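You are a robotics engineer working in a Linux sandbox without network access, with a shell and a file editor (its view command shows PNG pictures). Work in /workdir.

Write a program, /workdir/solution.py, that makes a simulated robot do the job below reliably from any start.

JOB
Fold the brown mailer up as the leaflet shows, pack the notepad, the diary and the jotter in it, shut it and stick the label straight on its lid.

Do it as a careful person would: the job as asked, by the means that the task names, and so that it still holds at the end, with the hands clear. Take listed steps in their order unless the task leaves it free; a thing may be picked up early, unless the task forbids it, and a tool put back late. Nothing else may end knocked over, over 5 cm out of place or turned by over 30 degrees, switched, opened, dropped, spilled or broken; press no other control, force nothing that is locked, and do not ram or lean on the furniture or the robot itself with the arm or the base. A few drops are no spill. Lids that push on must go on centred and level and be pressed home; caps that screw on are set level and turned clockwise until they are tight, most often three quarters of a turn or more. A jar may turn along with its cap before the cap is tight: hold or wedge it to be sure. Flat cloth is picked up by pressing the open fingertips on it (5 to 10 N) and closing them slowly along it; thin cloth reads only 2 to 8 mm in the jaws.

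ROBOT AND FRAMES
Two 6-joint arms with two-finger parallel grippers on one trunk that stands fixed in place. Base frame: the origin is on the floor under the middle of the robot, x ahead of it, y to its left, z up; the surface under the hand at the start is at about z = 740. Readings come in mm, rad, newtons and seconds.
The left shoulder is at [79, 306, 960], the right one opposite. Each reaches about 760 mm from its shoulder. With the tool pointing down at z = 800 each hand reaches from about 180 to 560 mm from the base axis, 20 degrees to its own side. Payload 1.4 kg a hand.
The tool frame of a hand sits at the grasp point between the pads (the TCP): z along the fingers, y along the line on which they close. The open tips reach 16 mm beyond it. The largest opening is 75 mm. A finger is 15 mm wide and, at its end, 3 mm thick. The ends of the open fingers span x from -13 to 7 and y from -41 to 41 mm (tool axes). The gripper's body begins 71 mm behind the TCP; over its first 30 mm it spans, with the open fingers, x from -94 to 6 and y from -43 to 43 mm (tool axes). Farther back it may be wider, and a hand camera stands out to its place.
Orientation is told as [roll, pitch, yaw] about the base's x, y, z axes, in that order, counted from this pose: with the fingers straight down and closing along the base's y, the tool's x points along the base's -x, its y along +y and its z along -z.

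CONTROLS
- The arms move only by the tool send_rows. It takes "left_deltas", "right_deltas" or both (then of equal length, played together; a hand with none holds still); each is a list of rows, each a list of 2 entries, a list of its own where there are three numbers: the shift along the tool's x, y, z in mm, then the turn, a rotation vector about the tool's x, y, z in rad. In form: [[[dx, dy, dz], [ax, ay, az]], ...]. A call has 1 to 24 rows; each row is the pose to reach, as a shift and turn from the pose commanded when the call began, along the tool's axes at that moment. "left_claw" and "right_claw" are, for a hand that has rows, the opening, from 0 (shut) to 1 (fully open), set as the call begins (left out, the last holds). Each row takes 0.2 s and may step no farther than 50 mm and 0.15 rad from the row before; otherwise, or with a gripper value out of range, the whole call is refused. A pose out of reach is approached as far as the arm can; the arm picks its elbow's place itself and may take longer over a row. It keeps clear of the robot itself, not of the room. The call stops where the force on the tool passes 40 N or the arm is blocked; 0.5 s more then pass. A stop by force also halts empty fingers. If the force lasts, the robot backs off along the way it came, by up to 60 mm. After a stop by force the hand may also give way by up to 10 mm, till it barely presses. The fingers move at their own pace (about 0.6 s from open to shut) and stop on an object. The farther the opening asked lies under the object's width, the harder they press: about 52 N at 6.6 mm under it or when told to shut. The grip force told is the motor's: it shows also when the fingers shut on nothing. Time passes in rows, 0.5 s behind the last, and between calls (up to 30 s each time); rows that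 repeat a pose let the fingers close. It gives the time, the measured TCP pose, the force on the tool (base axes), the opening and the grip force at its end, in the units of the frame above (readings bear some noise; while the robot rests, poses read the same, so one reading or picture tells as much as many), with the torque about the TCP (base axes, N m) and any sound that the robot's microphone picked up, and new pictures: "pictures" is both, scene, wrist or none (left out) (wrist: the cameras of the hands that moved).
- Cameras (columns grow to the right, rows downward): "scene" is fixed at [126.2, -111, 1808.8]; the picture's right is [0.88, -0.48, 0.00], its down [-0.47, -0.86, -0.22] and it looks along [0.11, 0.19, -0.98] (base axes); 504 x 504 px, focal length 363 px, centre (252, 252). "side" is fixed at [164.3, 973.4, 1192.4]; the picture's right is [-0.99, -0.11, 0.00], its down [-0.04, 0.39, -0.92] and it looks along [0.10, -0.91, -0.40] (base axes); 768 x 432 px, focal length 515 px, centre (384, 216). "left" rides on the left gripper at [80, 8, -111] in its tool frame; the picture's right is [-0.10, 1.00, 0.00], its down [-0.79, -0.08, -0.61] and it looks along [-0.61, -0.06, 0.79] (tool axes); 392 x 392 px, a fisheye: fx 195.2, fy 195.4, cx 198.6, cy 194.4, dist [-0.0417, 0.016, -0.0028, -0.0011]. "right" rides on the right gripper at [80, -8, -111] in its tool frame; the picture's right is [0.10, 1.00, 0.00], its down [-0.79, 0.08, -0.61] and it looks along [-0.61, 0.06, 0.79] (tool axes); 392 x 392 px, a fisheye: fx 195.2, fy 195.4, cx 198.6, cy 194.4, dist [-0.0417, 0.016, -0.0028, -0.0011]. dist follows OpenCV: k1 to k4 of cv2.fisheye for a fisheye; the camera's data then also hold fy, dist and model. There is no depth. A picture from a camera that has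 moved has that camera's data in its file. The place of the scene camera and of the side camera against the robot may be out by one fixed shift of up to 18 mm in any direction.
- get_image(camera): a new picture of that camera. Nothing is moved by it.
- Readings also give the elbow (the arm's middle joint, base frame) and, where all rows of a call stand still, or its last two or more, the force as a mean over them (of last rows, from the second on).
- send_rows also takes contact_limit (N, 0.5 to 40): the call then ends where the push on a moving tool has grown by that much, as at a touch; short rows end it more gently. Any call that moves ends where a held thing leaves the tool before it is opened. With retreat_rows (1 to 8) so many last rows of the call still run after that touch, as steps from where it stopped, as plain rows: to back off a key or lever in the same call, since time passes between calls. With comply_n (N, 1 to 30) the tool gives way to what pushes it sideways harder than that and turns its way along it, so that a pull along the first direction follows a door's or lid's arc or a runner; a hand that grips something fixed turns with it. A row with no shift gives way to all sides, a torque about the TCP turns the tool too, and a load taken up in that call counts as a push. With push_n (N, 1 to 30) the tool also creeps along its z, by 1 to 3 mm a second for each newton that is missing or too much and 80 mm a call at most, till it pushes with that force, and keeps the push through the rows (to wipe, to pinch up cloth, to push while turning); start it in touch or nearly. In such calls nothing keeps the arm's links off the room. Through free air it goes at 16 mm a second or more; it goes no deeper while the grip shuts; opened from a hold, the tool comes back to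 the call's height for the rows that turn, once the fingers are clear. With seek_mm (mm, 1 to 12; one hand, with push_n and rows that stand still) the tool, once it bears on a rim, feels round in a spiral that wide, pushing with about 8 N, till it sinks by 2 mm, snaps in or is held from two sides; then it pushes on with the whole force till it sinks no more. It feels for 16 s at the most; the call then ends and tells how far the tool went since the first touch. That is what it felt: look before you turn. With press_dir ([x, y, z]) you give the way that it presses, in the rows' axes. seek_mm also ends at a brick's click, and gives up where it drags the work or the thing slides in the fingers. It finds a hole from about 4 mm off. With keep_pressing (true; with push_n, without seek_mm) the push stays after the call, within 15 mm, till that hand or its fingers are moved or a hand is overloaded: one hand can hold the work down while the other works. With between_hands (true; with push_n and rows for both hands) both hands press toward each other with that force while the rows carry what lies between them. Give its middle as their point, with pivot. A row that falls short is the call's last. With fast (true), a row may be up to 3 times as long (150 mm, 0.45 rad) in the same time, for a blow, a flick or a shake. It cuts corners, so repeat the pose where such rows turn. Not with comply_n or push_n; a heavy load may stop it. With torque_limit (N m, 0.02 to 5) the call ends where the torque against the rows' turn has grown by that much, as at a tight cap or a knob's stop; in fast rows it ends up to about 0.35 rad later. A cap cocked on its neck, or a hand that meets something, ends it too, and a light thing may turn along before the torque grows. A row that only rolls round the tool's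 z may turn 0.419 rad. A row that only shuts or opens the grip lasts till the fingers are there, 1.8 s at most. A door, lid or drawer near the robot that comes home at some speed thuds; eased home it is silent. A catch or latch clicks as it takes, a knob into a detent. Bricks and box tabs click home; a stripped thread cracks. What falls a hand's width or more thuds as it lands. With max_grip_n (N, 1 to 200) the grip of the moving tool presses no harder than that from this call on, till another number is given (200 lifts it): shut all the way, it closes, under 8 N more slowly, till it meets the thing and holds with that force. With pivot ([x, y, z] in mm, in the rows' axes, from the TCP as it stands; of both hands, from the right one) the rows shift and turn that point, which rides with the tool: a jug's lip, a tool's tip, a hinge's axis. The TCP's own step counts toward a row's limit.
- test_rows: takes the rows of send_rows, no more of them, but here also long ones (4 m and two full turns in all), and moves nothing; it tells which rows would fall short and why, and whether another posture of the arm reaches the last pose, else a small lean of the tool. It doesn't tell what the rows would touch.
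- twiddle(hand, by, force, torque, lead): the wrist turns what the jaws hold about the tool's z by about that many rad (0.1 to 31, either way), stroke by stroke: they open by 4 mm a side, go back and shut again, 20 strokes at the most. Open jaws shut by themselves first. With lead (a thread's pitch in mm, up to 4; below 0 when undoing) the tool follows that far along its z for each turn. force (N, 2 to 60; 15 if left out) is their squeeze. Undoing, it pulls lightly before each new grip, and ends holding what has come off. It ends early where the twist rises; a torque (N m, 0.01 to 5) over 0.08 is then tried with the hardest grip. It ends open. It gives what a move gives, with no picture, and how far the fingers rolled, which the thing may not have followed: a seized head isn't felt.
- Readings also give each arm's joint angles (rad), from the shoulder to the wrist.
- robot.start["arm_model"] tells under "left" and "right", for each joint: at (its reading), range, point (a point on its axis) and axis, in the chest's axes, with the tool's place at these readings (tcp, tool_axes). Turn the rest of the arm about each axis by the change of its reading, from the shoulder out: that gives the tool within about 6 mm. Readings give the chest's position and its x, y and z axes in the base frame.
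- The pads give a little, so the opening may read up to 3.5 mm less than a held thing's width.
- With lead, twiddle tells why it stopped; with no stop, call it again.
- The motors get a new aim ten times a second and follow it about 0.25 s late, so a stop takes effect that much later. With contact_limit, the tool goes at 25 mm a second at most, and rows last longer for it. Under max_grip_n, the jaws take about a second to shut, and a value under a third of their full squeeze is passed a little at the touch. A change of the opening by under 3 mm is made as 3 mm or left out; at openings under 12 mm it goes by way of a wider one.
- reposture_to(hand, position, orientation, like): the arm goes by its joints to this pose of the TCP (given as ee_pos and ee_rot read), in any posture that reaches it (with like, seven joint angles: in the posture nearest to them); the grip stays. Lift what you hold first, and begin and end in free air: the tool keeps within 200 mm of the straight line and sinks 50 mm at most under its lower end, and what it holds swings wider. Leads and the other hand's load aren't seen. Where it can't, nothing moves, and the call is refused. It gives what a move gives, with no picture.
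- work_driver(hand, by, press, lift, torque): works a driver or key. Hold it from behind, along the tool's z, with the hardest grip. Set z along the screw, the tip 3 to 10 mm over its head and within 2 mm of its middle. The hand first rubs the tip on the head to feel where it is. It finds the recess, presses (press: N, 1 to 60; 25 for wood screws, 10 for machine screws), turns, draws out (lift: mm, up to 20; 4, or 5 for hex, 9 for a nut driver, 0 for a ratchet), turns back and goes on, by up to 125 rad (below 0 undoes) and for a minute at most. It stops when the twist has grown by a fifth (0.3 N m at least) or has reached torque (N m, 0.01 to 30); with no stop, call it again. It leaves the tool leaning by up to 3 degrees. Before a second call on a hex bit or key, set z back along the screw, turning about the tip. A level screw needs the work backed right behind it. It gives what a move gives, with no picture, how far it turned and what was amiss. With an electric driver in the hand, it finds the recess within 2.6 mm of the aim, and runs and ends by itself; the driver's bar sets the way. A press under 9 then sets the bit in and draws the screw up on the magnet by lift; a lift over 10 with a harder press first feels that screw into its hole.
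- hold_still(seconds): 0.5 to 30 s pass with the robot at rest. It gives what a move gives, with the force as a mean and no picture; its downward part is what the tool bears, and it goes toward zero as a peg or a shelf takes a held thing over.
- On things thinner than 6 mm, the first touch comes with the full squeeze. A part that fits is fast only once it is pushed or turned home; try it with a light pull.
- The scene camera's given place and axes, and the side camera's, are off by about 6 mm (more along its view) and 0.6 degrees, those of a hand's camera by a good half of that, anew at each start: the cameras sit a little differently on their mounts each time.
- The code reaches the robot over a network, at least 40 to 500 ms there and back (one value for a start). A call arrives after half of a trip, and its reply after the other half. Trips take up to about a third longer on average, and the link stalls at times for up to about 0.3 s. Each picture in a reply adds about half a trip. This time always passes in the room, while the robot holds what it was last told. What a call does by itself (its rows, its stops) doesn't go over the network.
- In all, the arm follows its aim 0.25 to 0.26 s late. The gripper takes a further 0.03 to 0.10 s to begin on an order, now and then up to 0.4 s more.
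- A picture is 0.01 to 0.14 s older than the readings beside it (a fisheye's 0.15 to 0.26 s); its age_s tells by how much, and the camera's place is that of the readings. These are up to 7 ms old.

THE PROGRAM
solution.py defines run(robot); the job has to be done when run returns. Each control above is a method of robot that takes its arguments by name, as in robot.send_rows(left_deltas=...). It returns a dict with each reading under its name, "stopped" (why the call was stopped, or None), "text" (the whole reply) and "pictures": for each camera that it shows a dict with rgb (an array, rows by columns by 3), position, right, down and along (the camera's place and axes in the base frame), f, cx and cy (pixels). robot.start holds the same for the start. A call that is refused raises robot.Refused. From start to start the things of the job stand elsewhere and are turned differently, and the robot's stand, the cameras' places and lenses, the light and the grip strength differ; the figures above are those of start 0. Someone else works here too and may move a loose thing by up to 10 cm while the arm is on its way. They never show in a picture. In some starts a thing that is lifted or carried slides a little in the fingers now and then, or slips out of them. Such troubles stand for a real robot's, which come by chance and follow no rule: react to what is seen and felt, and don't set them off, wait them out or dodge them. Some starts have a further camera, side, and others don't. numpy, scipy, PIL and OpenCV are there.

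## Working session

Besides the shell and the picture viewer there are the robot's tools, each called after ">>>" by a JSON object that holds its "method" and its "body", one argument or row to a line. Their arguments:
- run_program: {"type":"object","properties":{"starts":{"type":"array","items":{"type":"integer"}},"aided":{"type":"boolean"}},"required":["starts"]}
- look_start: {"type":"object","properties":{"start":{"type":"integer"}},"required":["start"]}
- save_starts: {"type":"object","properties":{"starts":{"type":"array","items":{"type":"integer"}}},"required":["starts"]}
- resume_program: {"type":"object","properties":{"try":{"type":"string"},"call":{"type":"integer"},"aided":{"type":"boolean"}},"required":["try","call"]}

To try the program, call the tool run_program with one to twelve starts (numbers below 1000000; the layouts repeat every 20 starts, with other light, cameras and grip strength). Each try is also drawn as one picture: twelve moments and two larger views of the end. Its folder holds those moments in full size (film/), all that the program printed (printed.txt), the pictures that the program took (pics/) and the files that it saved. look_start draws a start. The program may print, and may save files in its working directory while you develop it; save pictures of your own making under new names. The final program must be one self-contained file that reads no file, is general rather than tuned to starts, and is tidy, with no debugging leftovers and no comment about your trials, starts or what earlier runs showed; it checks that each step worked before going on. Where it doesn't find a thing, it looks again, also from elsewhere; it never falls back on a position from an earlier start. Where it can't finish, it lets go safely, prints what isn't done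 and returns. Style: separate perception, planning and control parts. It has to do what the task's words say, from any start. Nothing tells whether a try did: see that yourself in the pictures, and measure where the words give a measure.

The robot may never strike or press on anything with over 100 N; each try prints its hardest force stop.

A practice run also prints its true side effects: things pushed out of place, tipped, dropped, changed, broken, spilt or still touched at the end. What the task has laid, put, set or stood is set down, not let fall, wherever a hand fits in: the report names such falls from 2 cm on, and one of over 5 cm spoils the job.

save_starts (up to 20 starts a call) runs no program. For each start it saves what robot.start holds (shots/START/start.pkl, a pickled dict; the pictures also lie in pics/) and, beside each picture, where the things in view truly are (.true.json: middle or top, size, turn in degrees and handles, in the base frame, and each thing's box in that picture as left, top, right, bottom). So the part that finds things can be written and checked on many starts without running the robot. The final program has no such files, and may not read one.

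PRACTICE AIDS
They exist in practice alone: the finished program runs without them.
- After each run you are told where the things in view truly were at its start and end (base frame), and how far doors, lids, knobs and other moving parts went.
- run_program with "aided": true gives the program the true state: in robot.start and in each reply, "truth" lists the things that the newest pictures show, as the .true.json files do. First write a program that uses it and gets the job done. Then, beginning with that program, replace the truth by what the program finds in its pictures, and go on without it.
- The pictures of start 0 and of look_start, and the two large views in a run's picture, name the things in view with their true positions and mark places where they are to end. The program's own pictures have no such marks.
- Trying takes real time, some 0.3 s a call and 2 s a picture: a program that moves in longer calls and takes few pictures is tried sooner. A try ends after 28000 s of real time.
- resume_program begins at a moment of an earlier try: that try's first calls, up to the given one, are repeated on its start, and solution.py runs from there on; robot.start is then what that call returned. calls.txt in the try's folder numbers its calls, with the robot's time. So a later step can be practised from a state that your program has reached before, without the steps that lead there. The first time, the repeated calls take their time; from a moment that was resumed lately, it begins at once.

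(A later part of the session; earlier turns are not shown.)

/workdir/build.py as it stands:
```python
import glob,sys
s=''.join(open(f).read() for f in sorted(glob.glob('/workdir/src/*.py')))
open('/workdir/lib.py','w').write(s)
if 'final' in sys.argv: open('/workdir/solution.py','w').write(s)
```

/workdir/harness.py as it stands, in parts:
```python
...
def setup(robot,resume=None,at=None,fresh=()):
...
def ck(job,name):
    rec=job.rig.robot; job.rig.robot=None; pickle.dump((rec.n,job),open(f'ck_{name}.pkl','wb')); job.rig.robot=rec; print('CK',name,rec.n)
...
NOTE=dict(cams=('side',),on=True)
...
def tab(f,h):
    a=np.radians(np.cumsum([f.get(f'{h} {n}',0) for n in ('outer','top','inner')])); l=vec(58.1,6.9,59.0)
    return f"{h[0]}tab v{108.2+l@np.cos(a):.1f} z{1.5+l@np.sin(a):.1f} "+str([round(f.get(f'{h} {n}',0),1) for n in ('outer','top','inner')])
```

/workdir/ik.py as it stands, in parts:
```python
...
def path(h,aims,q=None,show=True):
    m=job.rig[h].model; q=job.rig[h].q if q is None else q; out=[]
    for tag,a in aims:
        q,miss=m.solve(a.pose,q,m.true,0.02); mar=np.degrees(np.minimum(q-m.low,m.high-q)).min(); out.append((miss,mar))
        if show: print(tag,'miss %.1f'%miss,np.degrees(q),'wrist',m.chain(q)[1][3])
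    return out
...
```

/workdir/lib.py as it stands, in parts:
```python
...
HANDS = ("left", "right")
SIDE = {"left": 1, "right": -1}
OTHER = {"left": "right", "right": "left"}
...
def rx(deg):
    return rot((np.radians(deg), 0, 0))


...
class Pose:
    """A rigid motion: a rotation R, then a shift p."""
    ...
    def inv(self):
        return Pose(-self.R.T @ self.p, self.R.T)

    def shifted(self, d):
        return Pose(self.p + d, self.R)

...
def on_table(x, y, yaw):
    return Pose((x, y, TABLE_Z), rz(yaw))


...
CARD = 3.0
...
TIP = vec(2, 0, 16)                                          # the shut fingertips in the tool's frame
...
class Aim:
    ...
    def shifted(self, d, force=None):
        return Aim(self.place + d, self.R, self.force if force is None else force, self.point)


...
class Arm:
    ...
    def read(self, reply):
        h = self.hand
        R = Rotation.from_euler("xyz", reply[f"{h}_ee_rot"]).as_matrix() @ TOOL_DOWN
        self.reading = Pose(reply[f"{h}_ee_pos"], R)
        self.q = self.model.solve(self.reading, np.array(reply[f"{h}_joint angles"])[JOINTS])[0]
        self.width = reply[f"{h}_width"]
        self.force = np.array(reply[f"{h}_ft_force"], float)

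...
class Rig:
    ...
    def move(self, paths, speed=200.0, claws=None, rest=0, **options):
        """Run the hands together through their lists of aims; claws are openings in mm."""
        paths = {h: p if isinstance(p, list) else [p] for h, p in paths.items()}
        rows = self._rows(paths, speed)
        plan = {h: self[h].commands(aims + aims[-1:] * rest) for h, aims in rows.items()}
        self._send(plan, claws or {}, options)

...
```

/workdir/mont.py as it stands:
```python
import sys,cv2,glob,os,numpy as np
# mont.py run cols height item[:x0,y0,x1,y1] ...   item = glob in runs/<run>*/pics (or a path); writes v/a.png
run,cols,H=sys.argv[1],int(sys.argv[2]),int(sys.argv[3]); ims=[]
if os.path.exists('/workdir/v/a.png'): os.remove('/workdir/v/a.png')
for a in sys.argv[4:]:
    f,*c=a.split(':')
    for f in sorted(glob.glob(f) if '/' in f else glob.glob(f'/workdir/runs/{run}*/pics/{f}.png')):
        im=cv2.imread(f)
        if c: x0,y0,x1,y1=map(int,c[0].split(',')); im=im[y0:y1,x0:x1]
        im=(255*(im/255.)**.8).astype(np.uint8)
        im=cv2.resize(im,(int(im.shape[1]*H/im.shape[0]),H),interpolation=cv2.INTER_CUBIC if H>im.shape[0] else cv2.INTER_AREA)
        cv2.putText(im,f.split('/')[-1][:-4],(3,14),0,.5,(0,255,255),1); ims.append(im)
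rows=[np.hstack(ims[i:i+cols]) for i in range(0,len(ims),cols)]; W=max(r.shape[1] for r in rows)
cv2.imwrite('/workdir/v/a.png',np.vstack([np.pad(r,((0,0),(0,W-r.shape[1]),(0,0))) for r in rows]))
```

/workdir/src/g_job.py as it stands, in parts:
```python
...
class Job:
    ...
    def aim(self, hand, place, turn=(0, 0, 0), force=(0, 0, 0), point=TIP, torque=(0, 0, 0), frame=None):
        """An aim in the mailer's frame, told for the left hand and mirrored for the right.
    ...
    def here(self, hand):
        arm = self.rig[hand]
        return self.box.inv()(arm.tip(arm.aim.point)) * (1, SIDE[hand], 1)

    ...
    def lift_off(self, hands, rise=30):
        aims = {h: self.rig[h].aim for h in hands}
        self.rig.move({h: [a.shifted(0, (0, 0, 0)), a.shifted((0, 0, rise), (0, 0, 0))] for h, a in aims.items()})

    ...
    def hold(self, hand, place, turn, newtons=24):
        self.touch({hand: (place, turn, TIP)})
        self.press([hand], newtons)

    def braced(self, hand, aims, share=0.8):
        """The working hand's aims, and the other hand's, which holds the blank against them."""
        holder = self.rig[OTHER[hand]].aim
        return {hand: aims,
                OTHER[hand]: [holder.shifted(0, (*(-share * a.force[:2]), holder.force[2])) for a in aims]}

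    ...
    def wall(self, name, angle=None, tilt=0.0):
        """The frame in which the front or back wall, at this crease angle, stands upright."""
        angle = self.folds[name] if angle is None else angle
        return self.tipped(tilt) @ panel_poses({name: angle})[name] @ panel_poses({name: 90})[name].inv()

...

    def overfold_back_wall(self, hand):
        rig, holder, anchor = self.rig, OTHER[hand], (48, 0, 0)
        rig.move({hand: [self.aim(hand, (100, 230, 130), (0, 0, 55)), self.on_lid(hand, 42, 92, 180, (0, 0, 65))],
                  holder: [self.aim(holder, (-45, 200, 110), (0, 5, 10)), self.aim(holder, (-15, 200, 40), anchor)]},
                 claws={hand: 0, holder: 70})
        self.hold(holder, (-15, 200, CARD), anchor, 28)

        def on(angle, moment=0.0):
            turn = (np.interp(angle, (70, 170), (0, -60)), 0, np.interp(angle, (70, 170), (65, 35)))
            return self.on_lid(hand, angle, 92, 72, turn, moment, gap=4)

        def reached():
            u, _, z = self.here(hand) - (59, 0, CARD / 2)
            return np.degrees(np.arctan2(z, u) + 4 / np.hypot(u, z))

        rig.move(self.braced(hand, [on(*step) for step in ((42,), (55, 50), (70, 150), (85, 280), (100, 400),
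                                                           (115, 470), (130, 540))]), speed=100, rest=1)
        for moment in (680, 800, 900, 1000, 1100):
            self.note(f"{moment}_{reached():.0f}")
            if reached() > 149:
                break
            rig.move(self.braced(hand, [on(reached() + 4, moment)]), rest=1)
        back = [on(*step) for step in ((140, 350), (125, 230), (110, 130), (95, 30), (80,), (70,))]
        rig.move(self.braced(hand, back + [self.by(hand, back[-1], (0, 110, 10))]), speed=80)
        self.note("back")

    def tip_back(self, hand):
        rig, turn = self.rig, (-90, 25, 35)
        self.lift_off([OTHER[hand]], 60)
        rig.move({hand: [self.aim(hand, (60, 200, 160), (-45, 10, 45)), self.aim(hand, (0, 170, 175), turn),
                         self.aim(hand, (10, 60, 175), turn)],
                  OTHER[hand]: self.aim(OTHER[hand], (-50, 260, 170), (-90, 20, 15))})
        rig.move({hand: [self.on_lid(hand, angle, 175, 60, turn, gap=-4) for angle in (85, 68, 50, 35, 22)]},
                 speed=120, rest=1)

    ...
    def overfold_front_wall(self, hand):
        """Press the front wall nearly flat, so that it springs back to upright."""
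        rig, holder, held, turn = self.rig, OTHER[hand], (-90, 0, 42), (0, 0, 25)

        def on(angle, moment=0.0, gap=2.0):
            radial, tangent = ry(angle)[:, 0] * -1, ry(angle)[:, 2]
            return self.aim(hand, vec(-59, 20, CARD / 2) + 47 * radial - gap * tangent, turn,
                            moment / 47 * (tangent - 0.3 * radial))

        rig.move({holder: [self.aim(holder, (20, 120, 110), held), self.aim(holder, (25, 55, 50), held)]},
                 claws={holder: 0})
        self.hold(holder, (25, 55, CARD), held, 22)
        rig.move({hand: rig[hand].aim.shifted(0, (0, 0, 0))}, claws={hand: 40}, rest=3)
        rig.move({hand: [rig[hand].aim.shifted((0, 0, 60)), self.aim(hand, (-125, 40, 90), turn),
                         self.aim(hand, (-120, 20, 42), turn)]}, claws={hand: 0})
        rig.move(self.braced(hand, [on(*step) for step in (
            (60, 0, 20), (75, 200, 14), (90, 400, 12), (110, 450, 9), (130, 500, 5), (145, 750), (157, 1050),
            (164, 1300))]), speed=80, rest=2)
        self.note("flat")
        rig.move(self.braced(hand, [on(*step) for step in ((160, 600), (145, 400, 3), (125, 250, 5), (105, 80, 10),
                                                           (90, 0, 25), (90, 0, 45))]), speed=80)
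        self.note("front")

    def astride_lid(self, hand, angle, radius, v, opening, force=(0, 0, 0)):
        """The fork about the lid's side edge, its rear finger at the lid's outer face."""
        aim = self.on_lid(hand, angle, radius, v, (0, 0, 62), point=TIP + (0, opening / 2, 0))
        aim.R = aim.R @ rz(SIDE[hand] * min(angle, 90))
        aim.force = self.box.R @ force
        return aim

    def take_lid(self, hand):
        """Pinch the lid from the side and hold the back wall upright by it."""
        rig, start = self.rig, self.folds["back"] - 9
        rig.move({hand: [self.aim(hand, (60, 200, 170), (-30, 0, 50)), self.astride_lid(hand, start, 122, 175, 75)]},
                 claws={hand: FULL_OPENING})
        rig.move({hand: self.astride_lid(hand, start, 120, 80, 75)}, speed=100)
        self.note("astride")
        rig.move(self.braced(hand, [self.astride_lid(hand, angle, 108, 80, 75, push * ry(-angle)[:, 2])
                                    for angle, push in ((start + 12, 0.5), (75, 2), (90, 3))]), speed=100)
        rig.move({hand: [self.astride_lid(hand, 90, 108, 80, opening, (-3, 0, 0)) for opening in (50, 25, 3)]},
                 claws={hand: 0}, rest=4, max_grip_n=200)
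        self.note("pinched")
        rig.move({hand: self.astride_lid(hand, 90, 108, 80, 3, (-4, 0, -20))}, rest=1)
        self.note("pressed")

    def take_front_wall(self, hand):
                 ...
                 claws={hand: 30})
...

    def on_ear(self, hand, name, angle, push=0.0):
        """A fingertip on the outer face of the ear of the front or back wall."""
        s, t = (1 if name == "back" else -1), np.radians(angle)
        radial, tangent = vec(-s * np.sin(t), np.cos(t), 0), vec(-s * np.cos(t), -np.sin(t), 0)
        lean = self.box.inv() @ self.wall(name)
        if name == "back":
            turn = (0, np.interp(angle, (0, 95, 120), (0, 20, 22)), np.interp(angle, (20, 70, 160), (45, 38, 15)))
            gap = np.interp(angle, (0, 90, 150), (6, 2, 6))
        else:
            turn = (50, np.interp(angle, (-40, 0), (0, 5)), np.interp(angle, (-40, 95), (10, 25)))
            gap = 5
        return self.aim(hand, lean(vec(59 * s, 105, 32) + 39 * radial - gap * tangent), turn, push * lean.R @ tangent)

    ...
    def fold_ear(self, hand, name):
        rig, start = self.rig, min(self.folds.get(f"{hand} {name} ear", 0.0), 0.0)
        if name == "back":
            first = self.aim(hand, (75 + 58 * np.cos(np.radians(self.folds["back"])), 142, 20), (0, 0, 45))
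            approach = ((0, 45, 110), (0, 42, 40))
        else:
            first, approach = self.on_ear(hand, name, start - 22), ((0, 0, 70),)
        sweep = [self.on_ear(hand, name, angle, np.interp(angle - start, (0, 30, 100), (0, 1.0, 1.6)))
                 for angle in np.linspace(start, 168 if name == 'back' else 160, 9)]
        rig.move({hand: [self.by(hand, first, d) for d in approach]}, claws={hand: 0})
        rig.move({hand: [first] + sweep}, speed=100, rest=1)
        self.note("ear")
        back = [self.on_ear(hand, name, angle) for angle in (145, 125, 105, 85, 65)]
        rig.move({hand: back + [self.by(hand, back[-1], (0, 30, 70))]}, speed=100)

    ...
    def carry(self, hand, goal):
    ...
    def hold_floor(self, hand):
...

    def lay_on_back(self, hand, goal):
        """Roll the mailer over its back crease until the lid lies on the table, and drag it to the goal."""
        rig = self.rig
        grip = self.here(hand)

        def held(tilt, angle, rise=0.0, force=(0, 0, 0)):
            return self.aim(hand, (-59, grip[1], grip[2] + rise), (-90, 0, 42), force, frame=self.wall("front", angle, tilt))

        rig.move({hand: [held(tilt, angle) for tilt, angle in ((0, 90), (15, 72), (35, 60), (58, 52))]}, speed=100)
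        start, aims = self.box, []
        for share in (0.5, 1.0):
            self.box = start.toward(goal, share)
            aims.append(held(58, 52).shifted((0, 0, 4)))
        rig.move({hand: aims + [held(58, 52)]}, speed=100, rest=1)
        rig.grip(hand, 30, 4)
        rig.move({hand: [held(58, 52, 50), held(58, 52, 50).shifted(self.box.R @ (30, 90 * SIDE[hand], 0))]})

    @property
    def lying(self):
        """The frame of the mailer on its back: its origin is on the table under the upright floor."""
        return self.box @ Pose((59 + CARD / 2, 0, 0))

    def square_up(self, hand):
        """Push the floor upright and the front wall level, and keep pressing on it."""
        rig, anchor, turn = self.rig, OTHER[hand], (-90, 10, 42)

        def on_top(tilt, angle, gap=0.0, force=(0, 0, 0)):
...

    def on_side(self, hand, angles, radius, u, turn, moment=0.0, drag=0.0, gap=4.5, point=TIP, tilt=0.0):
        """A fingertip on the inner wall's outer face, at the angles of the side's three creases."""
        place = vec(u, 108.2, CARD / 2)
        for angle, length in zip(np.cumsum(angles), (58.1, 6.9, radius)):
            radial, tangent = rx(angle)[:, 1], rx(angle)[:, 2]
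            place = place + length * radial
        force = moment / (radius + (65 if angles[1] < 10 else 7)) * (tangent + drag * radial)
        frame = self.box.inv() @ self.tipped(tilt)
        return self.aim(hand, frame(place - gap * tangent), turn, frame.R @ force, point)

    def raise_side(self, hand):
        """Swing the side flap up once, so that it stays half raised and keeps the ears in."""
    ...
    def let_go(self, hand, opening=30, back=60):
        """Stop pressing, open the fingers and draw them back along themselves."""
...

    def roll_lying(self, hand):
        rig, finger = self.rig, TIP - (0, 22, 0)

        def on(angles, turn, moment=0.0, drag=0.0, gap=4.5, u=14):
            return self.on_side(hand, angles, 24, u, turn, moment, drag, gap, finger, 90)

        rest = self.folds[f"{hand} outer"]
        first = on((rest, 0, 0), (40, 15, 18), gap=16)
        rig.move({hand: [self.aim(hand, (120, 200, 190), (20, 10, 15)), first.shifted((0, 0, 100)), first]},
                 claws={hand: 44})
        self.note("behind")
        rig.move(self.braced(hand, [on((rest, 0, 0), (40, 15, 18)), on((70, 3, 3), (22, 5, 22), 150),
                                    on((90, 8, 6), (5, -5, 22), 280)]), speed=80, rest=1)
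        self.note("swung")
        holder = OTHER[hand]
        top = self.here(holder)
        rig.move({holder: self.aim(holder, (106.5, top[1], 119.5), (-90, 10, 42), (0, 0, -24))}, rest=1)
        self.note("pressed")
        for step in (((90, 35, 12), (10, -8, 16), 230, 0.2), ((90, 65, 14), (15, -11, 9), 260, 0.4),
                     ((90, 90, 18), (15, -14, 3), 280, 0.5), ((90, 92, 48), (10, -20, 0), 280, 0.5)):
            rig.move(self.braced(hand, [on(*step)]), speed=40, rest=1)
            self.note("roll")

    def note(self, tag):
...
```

```bash
cd /workdir
python3 - <<'E'
s=open('src/g_job.py').read()
def cut(a,b,new=''):
    global s
    i=s.index(f"    def {a}("); j=s.index(f"    def {b}("); s=s[:i]+new+s[j:]
cut('overfold_back_wall','tip_back')
cut('lay_on_back','on_side')
s=s.replace("    @property\n    def on_side","    def on_side")
cut('roll_lying','note','''    def roll_side(self, hand, start, pull=0.0):
        """Swing the side flap up, roll its inner wall over the ears and click its tabs into the floor."""
        rig, finger, upright = self.rig, TIP - (0, 30, 0), (0, 30, 0)

        def on(angles, radius, turn, *push):
            return self.on_side(hand, angles, radius, -12, turn, *push, point=finger)

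        rig.move(self.braced(hand, [
            on((start, 0, 0), 34, (0, 10, 45), 0, 0, 4.5), on((65, 0, 0), 30, (0, 20, 42), 180, 0, 4.5),
            on((88, 3, 3), 22, (0, 28, 35), 300, 0, 4.5)], 0.6, pull), speed=80, rest=1)
        self.note("up")
        rig.move(self.braced(hand, [
            on((90, 25, 12), 22, (0, 30, 25), 220, 0.3, 4), on((90, 50, 14), 22, (0, 30, 15), 240, 0.3, 3),
            on((90, 75, 16), 20, (0, 30, 5), 250, 0.4, 2), on((90, 90, 20), 18, upright, 260, 0.4, 1.5),
            self.aim(hand, (-8, 75, 32), upright, (0, 2, -3), finger),
            self.aim(hand, (-8, 76, 25), upright, (0, 2, -2), finger)], 0.6, pull), speed=50, rest=1)
        self.note("down")
        rig.move({hand: self.aim(hand, (-8, 105, 22), upright)}, claws={hand: 0}, rest=5, max_grip_n=200)
        self.note("squeezed")
        place = self.here(hand)
        rig.move({hand: self.aim(hand, place, upright, (0, 0, -25))}, claws={hand: 0})
        for squeeze in (15, 11):
            rig.grip(hand, 0, 4, max_grip_n=squeeze)
            self.note("slid")
            if "click" in rig.heard:
                return True
        return False

    def behind_flap(self, hand, start):
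        finger = TIP - (0, 30, 0)
        first = self.on_side(hand, (start, 0, 0), 34, -12, (0, 10, 45), gap=20, point=finger)
        self.rig.move({hand: [self.aim(hand, (-25, 200, 150), (0, 10, 40), point=finger),
                              self.aim(hand, (-15, 225, 85), (0, 10, 45), point=finger), first]}, claws={hand: 60})

    def under_flap(self, hand):
        """The other hand tilts the mailer by its finished wall, so that a finger gets under the flat flap."""
        rig, holder, finger, low = self.rig, OTHER[hand], TIP - (0, 30, 0), (0, 10, 45)
        rig.move({holder: rig[holder].aim.shifted(0, (0, 0, 0))}, rest=1)
        rig.grip(holder, 25)
        grip = (-5, 105, 30), (0, 25, 0)
        rig.move({holder: self.aim(holder, *grip)}, rest=1)
        rig.grip(holder, 0, 4, max_grip_n=200)
        grip = self.here(holder), grip[1]
        edge = Pose((0, -110 * SIDE[hand], 0))

        def held(roll, force=(0, 0, 0)):
            return self.aim(holder, *grip, force, frame=self.box @ edge @ Pose(R=rx(SIDE[hand] * roll)) @ edge.inv())

        rig.move({holder: [held(0, (0, 0, -4)), held(15, (0, 0, -4))],
                  hand: [self.aim(hand, (-12, 250, 150), low, point=finger),
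                         self.aim(hand, (-12, 245, 50), low, point=finger)]}, claws={hand: 60}, rest=1)
        self.note("tilted")
        rig.move({hand: self.aim(hand, (-12, 198, 46), low, point=finger)}, speed=80)
        rig.move({hand: self.on_side(hand, (30, 0, 0), 34, -12, low, 200, point=finger),
                  holder: held(0, (0, 0, -20))}, speed=60, rest=1)
        self.note("under")

''')
s=s.replace('''    def braced(self, hand, aims, share=0.8):''','''    def braced(self, hand, aims, share=0.8, pull=0.0):''')
s=s.replace('''[holder.shifted(0, (*(-share * a.force[:2]), holder.force[2])) for a in aims]}''','''[holder.shifted(0, (*(-share * a.force - pull * self.box.R[:, 0])[:2], holder.force[2]))
                              for a in aims]}''')
s=s.replace('''        rig.move({holder: [self.aim(holder, (20, 120, 110), held), self.aim(holder, (25, 55, 50), held)]},
                 claws={holder: 0})
        self.hold(holder, (25, 55, CARD), held, 22)
        rig.move({hand: rig[hand].aim.shifted(0, (0, 0, 0))}, claws={hand: 40}, rest=3)
        rig.move({hand: [rig[hand].aim.shifted((0, 0, 60)), self.aim(hand, (-125, 40, 90), turn),
                         self.aim(hand, (-120, 20, 42), turn)]}, claws={hand: 0})
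''','''        rig.move({holder: [self.aim(holder, (-10, 80, 90), held), self.aim(holder, (25, 55, 50), held)],
                  hand: [self.aim(hand, (-90, 130, 150), turn), self.aim(hand, (-120, 40, 100), turn)]},
                 claws=dict.fromkeys(HANDS, 0))
        self.hold(holder, (25, 55, CARD), held, 22)
        rig.move({hand: self.aim(hand, (-120, 20, 42), turn)})
''')
s=s.replace('''        lean = self.box.inv() @ self.wall(name)
''','''        lean = self.box.inv() @ self.wall(name, self.folds[name] - np.interp(angle, (90, 170), (0, 7 + 7 * s)) / 2)
''')
s=s.replace("np.linspace(start, 168 if name == 'back' else 160, 9)","np.linspace(start, 176 if name == 'back' else 160, 9)").replace("(0, 30, 100), (0, 1.0, 1.6))","(0, 30, 100, 170), (0, 1.0, 1.6, 2.2))")
s=s.replace("self.astride_lid(hand, 90, 108, 80, 3, (-4, 0, -20))","self.astride_lid(hand, 90, 108, 80, 3, (-5, 0, -23))")
open('src/g_job.py','w').write(s)
E
python3 build.py; cat > solution.py <<'E'
import sys
sys.path.insert(0,'/workdir')
from harness import *
@guard
def run(robot):
    job,rec=setup(robot,('037','carried')); rig=job.rig
    A=job.aim; here=job.here; L,R='left','right'
    NOTE['on']=False
    job.carry(R,on_table(385,70,6)); job.let_go(R); job.locate()
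    job.overfold_front_wall(L); job.locate(); ck(job,'front')
    rig.move({L:A(L,(-100,90,100),(20,0,15))})
    job.fold_ear(L,'front')
    job.fold_ear(L,'back'); job.locate(); ck(job,'lears')
    job.lift_off([R],90); rig.move({R:A(R,(-40,200,130),(20,5,20))})
    job.take_front_wall(L); job.locate(); ck(job,'pinch')
    job.fold_ear(R,'front')
    job.fold_ear(R,'back'); job.locate(); ck(job,'rears')
    job.raise_side(R); job.locate(); ck(job,'flap')
    job.let_go(L); rig.move({L:A(L,(-30,180,170),(-45,10,40))})
    job.hold_floor(R); job.locate(); ck(job,'floor')
    job.take_lid(L); job.lift_off([R],120); job.locate(); ck(job,'lid')
    NOTE['on']=True
    job.behind_flap(R,39); print(job.roll_side(R,39,5),tab(job.tf,R)); ck(job,'right')
    job.let_go(L,50,110); job.locate()
    job.under_flap(L); print(job.roll_side(L,30),tab(job.tf,L)); ck(job,'left')
E
```

```text
(no output)
```

>>> {"method": "resume_program", "body": {
  "try": "runs/037_start15",
  "call": 88,
  "aided": true
}}

```text
start 15: the program ran to its end; ended at 214 s after 38 calls; force stops 0; side effects: order box front is still touched; picture: runs/079_start15/film.png
truly, at the start (base frame, mm): brown mailer middle [322.0, -11.0, 741.0], turned -82.0 degrees; notepad middle [342.0, 322.0, 748.0], turned -13.0 degrees; brown mailer inside top [326.0, -10.0, 743.0], turned -82.0 degrees; diary middle [472.0, 390.0, 748.0], turned 6.0 degrees; jotter middle [472.0, 270.0, 748.0], turned -127.0 degrees; label middle [506.0, -268.0, 815.0], turned -88.0 degrees; brown mailer front wall middle [235.0, -23.0, 741.0], turned to 0.0 degrees (shut 90.0, open 0.0); brown mailer left inner wall middle [295.0, 189.0, 741.0], turned to 0.0 degrees (shut 90.0, open 0.0); brown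 mailer right front ear middle [254.0, -153.0, 741.0], turned to -0.0 degrees (shut 90.0, open 0.0); brown mailer right outer wall middle [341.0, -147.0, 741.0], turned to 0.0 degrees (shut 90.0, open 0.0); brown mailer left wall top middle [299.0, 157.0, 741.0], turned to 0.0 degrees (shut 90.0, open 0.0); brown mailer left back ear middle [390.0, 131.0, 741.0], turned to 0.0 degrees (shut 90.0, open 0.0); brown mailer left front ear middle [219.0, 107.0, 741.0], turned to -0.0 degrees (shut 90.0, open 0.0); brown mailer back wall middle [410.0, 1.0, 741.0], turned to -0.0 degrees (shut 90.0, open 0.0); brown mailer left outer wall middle [304.0, 125.0, 741.0], turned to 0.0 degrees (shut 90.0, open 0.0); brown mailer right wall top middle [345.0, -179.0, 741.0], turned to 0.0 degrees (shut 90.0, open 0.0)
truly, at the end (base frame, mm): brown mailer middle [396.0, 68.0, 741.0], turned -83.0 degrees; notepad middle [340.0, 330.0, 748.0], turned -6.0 degrees; brown mailer inside top [400.0, 69.0, 743.0], turned -83.0 degrees; diary middle [472.0, 390.0, 748.0], turned 6.0 degrees; jotter middle [484.0, 291.0, 748.0], turned -139.0 degrees; label middle [506.0, -268.0, 815.0], turned -88.0 degrees; brown mailer front wall middle [338.0, 61.0, 770.0], turned to 90.2 degrees (shut 90.0, open 0.0); brown mailer left front ear middle [350.0, 168.0, 769.0], turned to 89.5 degrees (shut 90.0, open 0.0); brown mailer right front ear middle [377.0, -40.0, 769.0], turned to 89.9 degrees (shut 90.0, open 0.0); brown mailer left outer wall middle [379.0, 204.0, 742.0], turned to 0.1 degrees (shut 90.0, open 0.0); brown mailer right wall top middle [418.0, -100.0, 742.0], turned to -0.3 degrees (shut 90.0, open 0.0); brown mailer right outer wall middle [414.0, -68.0, 742.0], turned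 to 0.1 degrees (shut 90.0, open 0.0); brown mailer right inner wall middle [422.0, -132.0, 742.0], turned to 0.3 degrees (shut 90.0, open 0.0); brown mailer left back ear middle [439.0, 180.0, 779.0], turned to 88.9 degrees (shut 90.0, open 0.0); brown mailer left wall top middle [375.0, 237.0, 742.0], turned to -0.0 degrees (shut 90.0, open 0.0); brown mailer right back ear middle [489.0, -52.0, 763.0], turned to 0.2 degrees (shut 90.0, open 0.0)
truly, parts that move: brown mailer front wall turns from 90 (shut) to 0 (open) degrees: 0 at the start, 0 to 161.7 on the way, 90.2 at the end; brown mailer left inner wall turns from 90 (shut) to 0 (open) degrees: 0 at the start, -0.1 to 0 on the way, -0.1 at the end; brown mailer right front ear turns from 90 (shut) to 0 (open) degrees: -0 at the start, -78.8 to 172 on the way, 89.9 at the end; brown mailer right outer wall turns from 90 (shut) to 0 (open) degrees: 0 at the start, 0 to 0.8 on the way, 0.1 at the end; brown mailer left wall top turns from 90 (shut) to 0 (open) degrees: 0 at the start, 0 to 0 on the way, -0 at the end; brown mailer left back ear turns from 90 (shut) to 0 (open) degrees: 0 at the start, -2.2 to 172 on the way, 88.9 at the end; brown mailer left front ear turns from 90 (shut) to 0 (open) degrees: -0 at the start, -78.8 to 171.7 on the way, 89.5 at the end; brown mailer back wall turns from 90 (shut) to 0 (open) degrees: -0 at the start, -0 to 136.4 on the way, 50.5 at the end
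```

```bash
cd /workdir; cat runs/079*/log.txt
```

```text
resumed at 88 off 0.2
  TRUE[94] loc [404.1  69.2   0.6] ypr [ 7.5  0.  -0. ] front=51 Lw=13 Rfe=1 | ~back=59
  TRUE[103] loc [404.8  69.5   0.6] ypr [ 7.5  0.  -0.1] back=59 front=89 Lfe=-40 Rfe=-40 | ~Lw=13
CK front 103
  TRUE[112] loc [404.6  69.6   0.7] ypr [ 7.7 -0.2 -0. ] back=49 front=82 Lbe=89 Lw=13 Rfe=-40 | ~Lfe=-41
CK lears 112
  TRUE[120] loc [397.1  68.6   0.6] ypr [ 7.8 -0.  -0.1] back=50 front=90 Lbe=89 Lfe=90 Rfe=-38 | ~Lw=13
CK pinch 120
EXC Blocked the right hand cannot reach [ 533. -101.  870.] [('run', 17), ('fold_ear', 992), ('move', 647), ('commands', 618)]
 [123] at exc l [-53.1  38.7  31.4] e[-1.8  2.6 -2.6] r1 F[-3.4  0.6  8.2] w2 | r [ -24.4 -156.   101.2] e[ 1.3  0.  -0.7] r0 F[-1.   0.5 -2.2] w0
  TRUE[126] exc ([396.0, 68.0, 741.0], 7.0, 0) front=90 Lbe=89 Lfe=90 Rfe=90
```

```bash
cd /workdir && sed -i 's/142, 20), (0, 0, 45))/142, 20), (0, 12, 45))/; s/turn = (0, np.interp(angle, (0, 95, 120), (0, 20, 22))/turn = (0, np.interp(angle, (0, 95, 120), (10, 20, 22))/' src/g_job.py && python3 build.py && python3 - <<'E'
s=open('solution.py').read()
i=s.index("    job.carry("); j=s.index("    job.fold_ear(R,'front')")
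s=s[:i]+s[j:]
s=s.replace("('037','carried')","('079','pinch')")
open('solution.py','w').write(s)
E
```

```text
(no output)
```

>>> {"method": "resume_program", "body": {
  "try": "runs/079_start15",
  "call": 120,
  "aided": true
}}

```text
start 15: the program ran to its end; ended at 256 s after 30 calls; force stops 0; side effects: order box is still touched; order box back is still touched; picture: runs/080_start15/film.png
truly, at the start (base frame, mm): brown mailer middle [322.0, -11.0, 741.0], turned -82.0 degrees; notepad middle [342.0, 322.0, 748.0], turned -13.0 degrees; brown mailer inside top [326.0, -10.0, 743.0], turned -82.0 degrees; diary middle [472.0, 390.0, 748.0], turned 6.0 degrees; jotter middle [472.0, 270.0, 748.0], turned -127.0 degrees; label middle [506.0, -268.0, 815.0], turned -88.0 degrees; brown mailer front wall middle [235.0, -23.0, 741.0], turned to 0.0 degrees (shut 90.0, open 0.0); brown mailer left inner wall middle [295.0, 189.0, 741.0], turned to 0.0 degrees (shut 90.0, open 0.0); brown mailer right front ear middle [254.0, -153.0, 741.0], turned to -0.0 degrees (shut 90.0, open 0.0); brown mailer right outer wall middle [341.0, -147.0, 741.0], turned to 0.0 degrees (shut 90.0, open 0.0); brown mailer left wall top middle [299.0, 157.0, 741.0], turned to 0.0 degrees (shut 90.0, open 0.0); brown mailer left back ear middle [390.0, 131.0, 741.0], turned to 0.0 degrees (shut 90.0, open 0.0); brown mailer left front ear middle [219.0, 107.0, 741.0], turned to -0.0 degrees (shut 90.0, open 0.0); brown mailer back wall middle [410.0, 1.0, 741.0], turned to -0.0 degrees (shut 90.0, open 0.0); brown mailer left outer wall middle [304.0, 125.0, 741.0], turned to 0.0 degrees (shut 90.0, open 0.0); brown mailer right wall top middle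 [345.0, -179.0, 741.0], turned to 0.0 degrees (shut 90.0, open 0.0)
truly, at the end (base frame, mm): brown mailer middle [328.0, 123.0, 745.0], turned -97.0 degrees; notepad middle [334.0, 333.0, 748.0], turned -8.0 degrees; brown mailer inside top [332.0, 123.0, 746.0], turned -97.0 degrees; diary middle [472.0, 390.0, 748.0], turned 6.0 degrees; jotter middle [484.0, 291.0, 748.0], turned -139.0 degrees; label middle [506.0, -268.0, 815.0], turned -88.0 degrees; brown mailer right back ear middle [375.0, 12.0, 779.0], turned to 89.3 degrees (shut 90.0, open 0.0); brown mailer back wall middle [407.0, 114.0, 763.0], turned to 50.1 degrees (shut 90.0, open 0.0); brown mailer right outer wall middle [314.0, -8.0, 761.0], turned to 35.2 degrees (shut 90.0, open 0.0); brown mailer right front ear middle [285.0, 22.0, 774.0], turned to 87.8 degrees (shut 90.0, open 0.0); brown mailer right wall top middle [312.0, -35.0, 780.0], turned to 0.9 degrees (shut 90.0, open 0.0); brown mailer lid middle [465.0, 107.0, 826.0], turned to -0.6 degrees (shut 90.0, open 0.0); brown mailer front wall middle [271.0, 130.0, 776.0], turned to 89.5 degrees (shut 90.0, open 0.0); brown mailer right lid wing middle [453.0, -10.0, 827.0], turned to 0.5 degrees (shut 90.0, open 0.0); brown mailer right inner wall middle [310.0, -60.0, 799.0], turned to 1.0 degrees (shut 90.0, open 0.0); brown mailer left front ear middle [309.0, 231.0, 774.0], turned to 89.3 degrees (shut 90.0, open 0.0)
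truly, parts that move: brown mailer front wall turns from 90 (shut) to 0 (open) degrees: 0 at the start, 0 to 161.7 on the way, 89.5 at the end; brown mailer left inner wall turns from 90 (shut) to 0 (open) degrees: 0 at the start, -0.1 to 2.1 on the way, 1.3 at the end; brown mailer right front ear turns from 90 (shut) to 0 (open) degrees: -0 at the start, -78.8 to 172 on the way, 87.8 at the end; brown mailer right outer wall turns from 90 (shut) to 0 (open) degrees: 0 at the start, 0 to 81.9 on the way, 35.2 at the end; brown mailer left wall top turns from 90 (shut) to 0 (open) degrees: 0 at the start, 0 to 2.5 on the way, 1.3 at the end; brown mailer left back ear turns from 90 (shut) to 0 (open) degrees: 0 at the start, 0 to 172 on the way, 88.8 at the end; brown mailer left front ear turns from 90 (shut) to 0 (open) degrees: -0 at the start, -78.8 to 171.7 on the way, 89.3 at the end; brown mailer back wall turns from 90 (shut) to 0 (open) degrees: -0 at the start, -0 to 59.3 on the way, 50.1 at the end
```

```bash
cd /workdir; cat runs/080*/log.txt
```

```text
resumed at 120 off 0.3
  TRUE[128] loc [396.9  68.6   0.7] ypr [ 7.8 -0.1 -0.1] front=90 Lbe=89 Lfe=90 Rbe=90 Rfe=90 | ~back=48 Lw=13
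CK rears 128
  TRUE[137] loc [388.1  75.2   0.6] ypr [ 8.6 -0.1 -0. ] back=50 front=91 Lbe=89 Lfe=89 Li=2 Lo=6 Lt=2 Rfe=90 Ri=1 Rt=1 | ~Lw=13 Rbe=90 Ro=39
CK flap 137
  TRUE[147] loc [328.2 123.1   4.3] ypr [-6.4  3.5  0. ] back=50 front=90 Lfe=89 Rbe=89 Rfe=88 Ri=1 Ro=35 Rt=1 | ~Lbe=89 Li=2 Lo=6 Lt=3 Lw=13
CK floor 147
EXC Blocked the left hand cannot reach [410. 315. 910.] [('run', 14), ('take_lid', 946), ('move', 647), ('commands', 618)]
 [147] at exc l [-10.9 125.5 171.2] e[-0.2  0.3  1.2] r0 F[ 0.8 -1.5 -1.9] w31 | r [ 60.7 -51.8   0.3] e[-1.  -3.3 -5.2] r1 F[-1.2 -3.6 19. ] w0
  TRUE[150] exc ([328.0, 123.0, 745.0], -7.0, 3) back=50 front=90 Lfe=89 Rbe=89 Rfe=88 Ri=1 Ro=35 Rt=1
```

```bash
cd /workdir && tail -22 runs/080*/calls.txt | cut -c1-200; ls runs/080*/film; python3 mont.py 080 3 400 'p136*_side:150,60,640,430' 'p146*_side:150,60,640,430' 'p147*_scene' runs/080_start15/film/*1[01]*
```

```text
129 223.9 s send_rows
130 226.9 s send_rows
131 228.3 s send_rows
132 230.0 s send_rows
133 232.1 s send_rows
134 234.4 s send_rows
135 237.1 s send_rows
136 237.2 s get_image
137 237.5 s get_image
138 239.8 s send_rows
139 241.3 s send_rows
140 242.3 s send_rows
141 244.4 s send_rows
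142 248.8 s send_rows
143 250.5 s send_rows
144 252.2 s send_rows
145 254.2 s send_rows
146 254.4 s get_image
147 254.6 s get_image
148 255.0 s get_image
149 255.3 s get_image
150 255.6 s get_image
00_144s.png
01_154s.png
02_165s.png
03_187s.png
04_198s.png
05_205s.png
06_219s.png
07_223s.png
08_234s.png
09_250s.png
10_255s.png
11_256s.png
```

View /workdir/runs/080_start15/film.png

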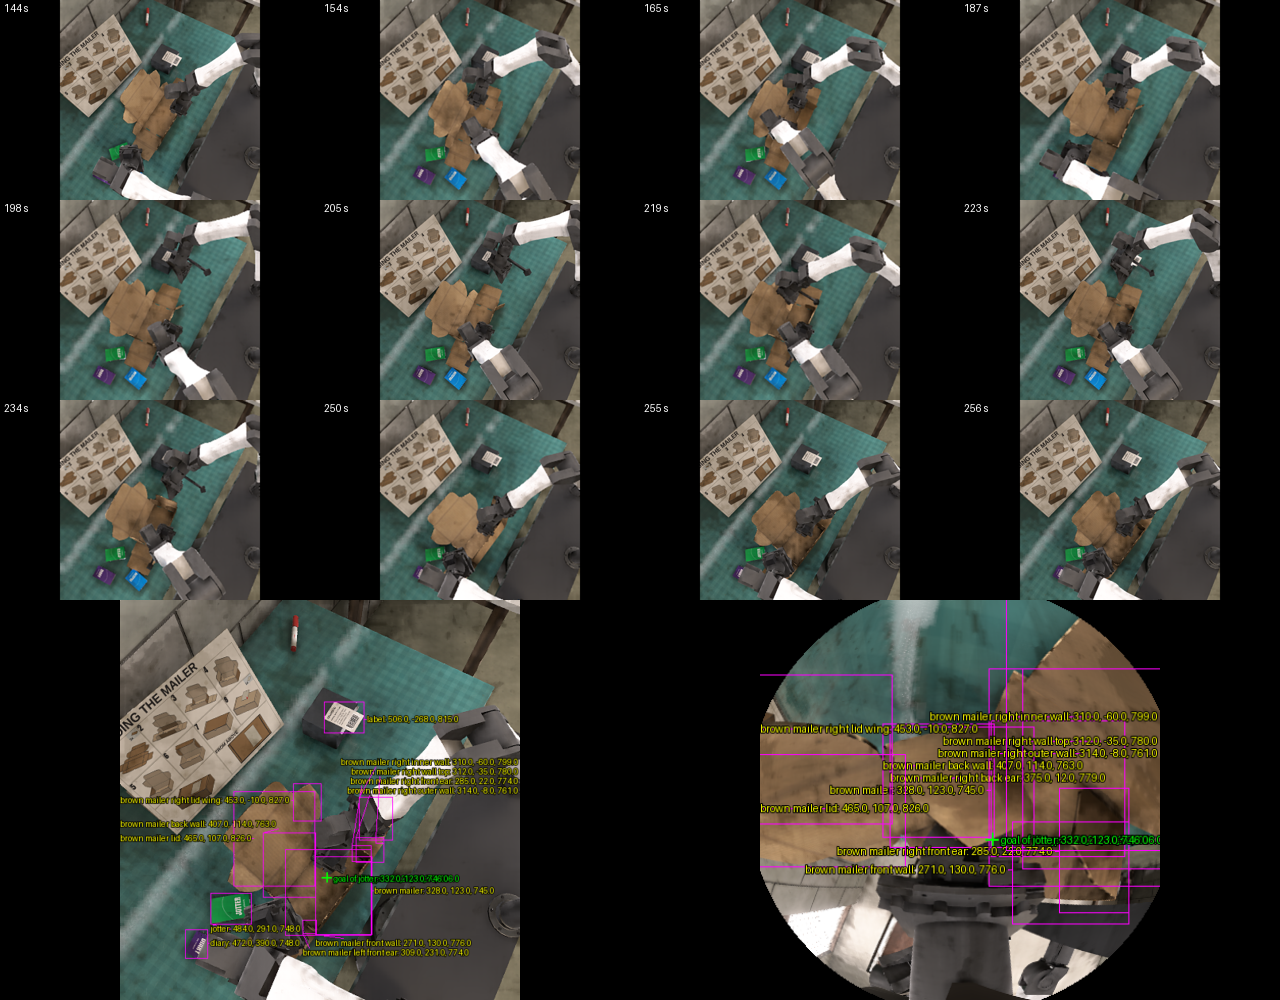

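```bash
cd /workdir && cat > solution.py <<'E'
import sys
sys.path.insert(0,'/workdir')
from harness import *
@guard
def run(robot):
    job,rec=setup(robot,('080','flap')); rig=job.rig
    A=job.aim; here=job.here; L,R='left','right'
    NOTE['on']=True
    job.note('start')
    rig.move({L: rig[L].aim.shifted(0, (0, 0, 0))}, rest=1); job.note('unpressed')
    rig.grip(L,30); job.note('open')
    rig.move({L: rig[L].aim.shifted(-60 * rig[L].aim.R[:, 2])}); job.note('back')
    rig.move({L:A(L,(-30,180,170),(-45,10,40))}); job.note('away')
    turn=(-90,20,25)
    rig.move({R:A(R,(-10,110,150),turn)},claws={R:0}); job.note('r1')
    rig.move({R:A(R,(-8,10,100),turn)},claws={R:0}); job.note('r2')
    rig.move({R:A(R,(-8,10,12),turn)},speed=100); job.note('r3')
E
```

```text
(no output)
```

>>> {"method": "resume_program", "body": {
  "try": "runs/080_start15",
  "call": 137,
  "aided": true
}}

```text
start 15: the program ran to its end; ended at 254 s after 15 calls; force stops 0; side effects: order box is still touched; picture: runs/081_start15/film.png
truly, at the start (base frame, mm): brown mailer middle [322.0, -11.0, 741.0], turned -82.0 degrees; notepad middle [342.0, 322.0, 748.0], turned -13.0 degrees; brown mailer inside top [326.0, -10.0, 743.0], turned -82.0 degrees; diary middle [472.0, 390.0, 748.0], turned 6.0 degrees; jotter middle [472.0, 270.0, 748.0], turned -127.0 degrees; label middle [506.0, -268.0, 815.0], turned -88.0 degrees; brown mailer front wall middle [235.0, -23.0, 741.0], turned to 0.0 degrees (shut 90.0, open 0.0); brown mailer left inner wall middle [295.0, 189.0, 741.0], turned to 0.0 degrees (shut 90.0, open 0.0); brown mailer right front ear middle [254.0, -153.0, 741.0], turned to -0.0 degrees (shut 90.0, open 0.0); brown mailer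 right outer wall middle [341.0, -147.0, 741.0], turned to 0.0 degrees (shut 90.0, open 0.0); brown mailer left wall top middle [299.0, 157.0, 741.0], turned to 0.0 degrees (shut 90.0, open 0.0); brown mailer left back ear middle [390.0, 131.0, 741.0], turned to 0.0 degrees (shut 90.0, open 0.0); brown mailer left front ear middle [219.0, 107.0, 741.0], turned to -0.0 degrees (shut 90.0, open 0.0); brown mailer back wall middle [410.0, 1.0, 741.0], turned to -0.0 degrees (shut 90.0, open 0.0); brown mailer left outer wall middle [304.0, 125.0, 741.0], turned to 0.0 degrees (shut 90.0, open 0.0); brown mailer right wall top middle [345.0, -179.0, 741.0], turned to 0.0 degrees (shut 90.0, open 0.0)
truly, at the end (base frame, mm): brown mailer middle [374.0, 117.0, 749.0], turned -87.0 degrees; notepad middle [335.0, 333.0, 748.0], turned -8.0 degrees; brown mailer inside top [378.0, 118.0, 750.0], turned -87.0 degrees; diary middle [472.0, 390.0, 748.0], turned 6.0 degrees; jotter middle [484.0, 291.0, 748.0], turned -139.0 degrees; label middle [506.0, -268.0, 815.0], turned -88.0 degrees; brown mailer right front ear middle [349.0, 10.0, 775.0], turned to 89.5 degrees (shut 90.0, open 0.0); brown mailer right outer wall middle [382.0, -14.0, 762.0], turned to 37.7 degrees (shut 90.0, open 0.0); brown mailer front wall middle [318.0, 114.0, 782.0], turned to 90.8 degrees (shut 90.0, open 0.0); brown mailer right back ear middle [438.0, 14.0, 780.0], turned to 89.2 degrees (shut 90.0, open 0.0); brown mailer right wall top middle [384.0, -41.0, 781.0], turned to 1.2 degrees (shut 90.0, open 0.0); brown mailer back wall middle [453.0, 121.0, 767.0], turned to 50.3 degrees (shut 90.0, open 0.0); brown mailer right inner wall middle [387.0, -66.0, 801.0], turned to 1.3 degrees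 (shut 90.0, open 0.0); brown mailer left front ear middle [339.0, 221.0, 782.0], turned to 88.0 degrees (shut 90.0, open 0.0); brown mailer lid middle [513.0, 121.0, 829.0], turned to -0.5 degrees (shut 90.0, open 0.0); brown mailer right lid wing middle [519.0, 3.0, 826.0], turned to 0.5 degrees (shut 90.0, open 0.0)
truly, parts that move: brown mailer front wall turns from 90 (shut) to 0 (open) degrees: 0 at the start, 0 to 90.8 on the way, 90.8 at the end; brown mailer left inner wall turns from 90 (shut) to 0 (open) degrees: 0 at the start, -0.1 to 2.1 on the way, 1.3 at the end; brown mailer right front ear turns from 90 (shut) to 0 (open) degrees: -0 at the start, -37.7 to 172 on the way, 89.5 at the end; brown mailer right outer wall turns from 90 (shut) to 0 (open) degrees: 0 at the start, 0 to 81.9 on the way, 37.7 at the end; brown mailer left wall top turns from 90 (shut) to 0 (open) degrees: 0 at the start, 0 to 2.5 on the way, 1.3 at the end; brown mailer left back ear turns from 90 (shut) to 0 (open) degrees: 0 at the start, 0 to 89 on the way, 88.7 at the end; brown mailer left front ear turns from 90 (shut) to 0 (open) degrees: -0 at the start, -0 to 89.5 on the way, 88 at the end; brown mailer back wall turns from 90 (shut) to 0 (open) degrees: -0 at the start, -0 to 50.6 on the way, 50.3 at the end
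```

```bash
cd /workdir && cat runs/081*/log.txt;  python3 mont.py 081 4 340 'p*_side:180,60,600,400'
```

```text
resumed at 137 off 0.3
 [137] start l [-54.   39.   30.2] e[-3.3  7.2 -1.1] r2 F[-0.7  2.8 22.1] w2 | r [ -15.8 -228.6  169.2] e[ 1.6 -1.1 -0.8] r0 F[ 1.9 -1.6 -2.5] w0
  TRUE[138] start [388.1  75.1   0.6] ypr [ 8.6 -0.1 -0.1] back=50 front=91 Lbe=89 Lfe=89 Li=2 Lo=6 Lt=2 Rfe=90 Ri=1 Rt=1 | ~Lw=13 Rbe=90 Ro=38 Rw=1
 [139] unpressed l [-53.9  34.7  32.4] e[-3.2  3.   1.2] r1 F[0.1 2.7 2.4] w2 | r [ -15.9 -227.6  169.2] e[ 1.5 -0.1 -0.8] r0 F[ 0.3 -1.1 -1.8] w0
  TRUE[140] unpressed [387.8  73.5   0.6] ypr [ 8.4 -0.1 -0. ] back=50 front=90 Lbe=89 Lfe=89 Li=2 Lo=6 Lt=2 Rfe=90 Ri=1 Rt=1 | ~Lw=13 Rbe=90 Ro=39
 [141] open l [-55.   35.   30.9] e[-4.3  3.3 -0.4] r1 F[-1.   1.6  1.8] w31 | r [ -15.8 -227.6  169.4] e[ 1.7 -0.1 -0.6] r0 F[ 0.2 -0.3 -1.9] w0
  TRUE[142] open [388.6  72.9  13.9] ypr [ 8.7 13.2  0.1] back=50 front=89 Lbe=89 Lfe=89 Li=2 Lo=2 Lt=2 Rfe=90 Ri=1 Rt=1 | ~Lw=13 Rbe=90 Ro=39
 [143] back l [-49.6  71.8  76.3] e[ 0.5 -0.1  0.5] r0 F[ 2.5 -2.4 -3.8] w31 | r [ -16.4 -228.   170. ] e[ 1.  -0.5  0. ] r0 F[ 2.5  0.2 -1.5] w0
  TRUE[144] back [365.1  89.9  32.5] ypr [ 5.3 32.5  0.2] back=51 front=83 Lbe=89 Lfe=89 Li=1 Lo=1 Lt=1 Rfe=90 Ri=1 Rt=1 | ~Lw=13 Rbe=90 Ro=38
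 [145] away l [-30.3 181.  169.6] e[-0.3  1.  -0.4] r0 F[ 2.2 -1.5 -2.1] w31 | r [ -16.4 -227.8  170. ] e[ 1.  -0.3  0. ] r0 F[ 0.  -0.5 -2.4] w0
  TRUE[146] away [348.8 115.4  42.4] ypr [ 0.6 44.1  0.3] front=78 Lbe=89 Lfe=88 Li=1 Lo=1 Lt=1 Rfe=90 Ri=1 Ro=38 Rt=1 | ~back=51 Lw=13 Rbe=90 Rw=1
 [147] r1 l [-29.9 181.1 169.9] e[ 0.1  1.1 -0.1] r0 F[ 0.1 -1.2 -2.2] w31 | r [ -11.2 -109.7  149.2] e[-1.2  0.3 -0.8] r0 F[6.2 2.2 1.2] w0
  TRUE[148] r1 [348.8 115.4  42.3] ypr [ 0.6 44.   0.3] front=78 Lfe=88 Li=1 Lo=1 Lt=1 Rbe=89 Rfe=90 Ri=1 Ro=38 Rt=1 | ~back=50 Lbe=89 Lw=13 Rw=1
 [149] r2 l [-29.8 181.1 170. ] e[0.2 1.1 0. ] r0 F[-0.9 -0.5 -1.6] w31 | r [ -9.4 -10.1 100.1] e[-1.4 -0.1  0.1] r0 F[-4.5 -4.5  0.4] w0
  TRUE[150] r2 [348.8 115.4  42.3] ypr [ 0.6 44.1  0.3] back=51 front=78 Lfe=88 Lo=1 Lt=1 Rbe=89 Rfe=90 Ri=1 Ro=38 Rt=1 | ~Lbe=89 Li=1 Lw=13 Rw=1
 [151] r3 l [-29.9 181.4 170.1] e[0.1 1.4 0.1] r0 F[ 0.3 -0.2 -2.2] w31 | r [-10.  -11.2   9.7] e[-2.  -1.2 -2.3] r0 F[0.8 0.9 3.3] w0
  TRUE[152] r3 [374.4 117.5   8.3] ypr [2.7 3.6 2. ] back=50 front=91 Lfe=88 Rbe=89 Rfe=90 Ri=1 Ro=38 Rt=1 | ~Lbe=89 Li=1 Lo=1 Lt=1 Lw=13
```

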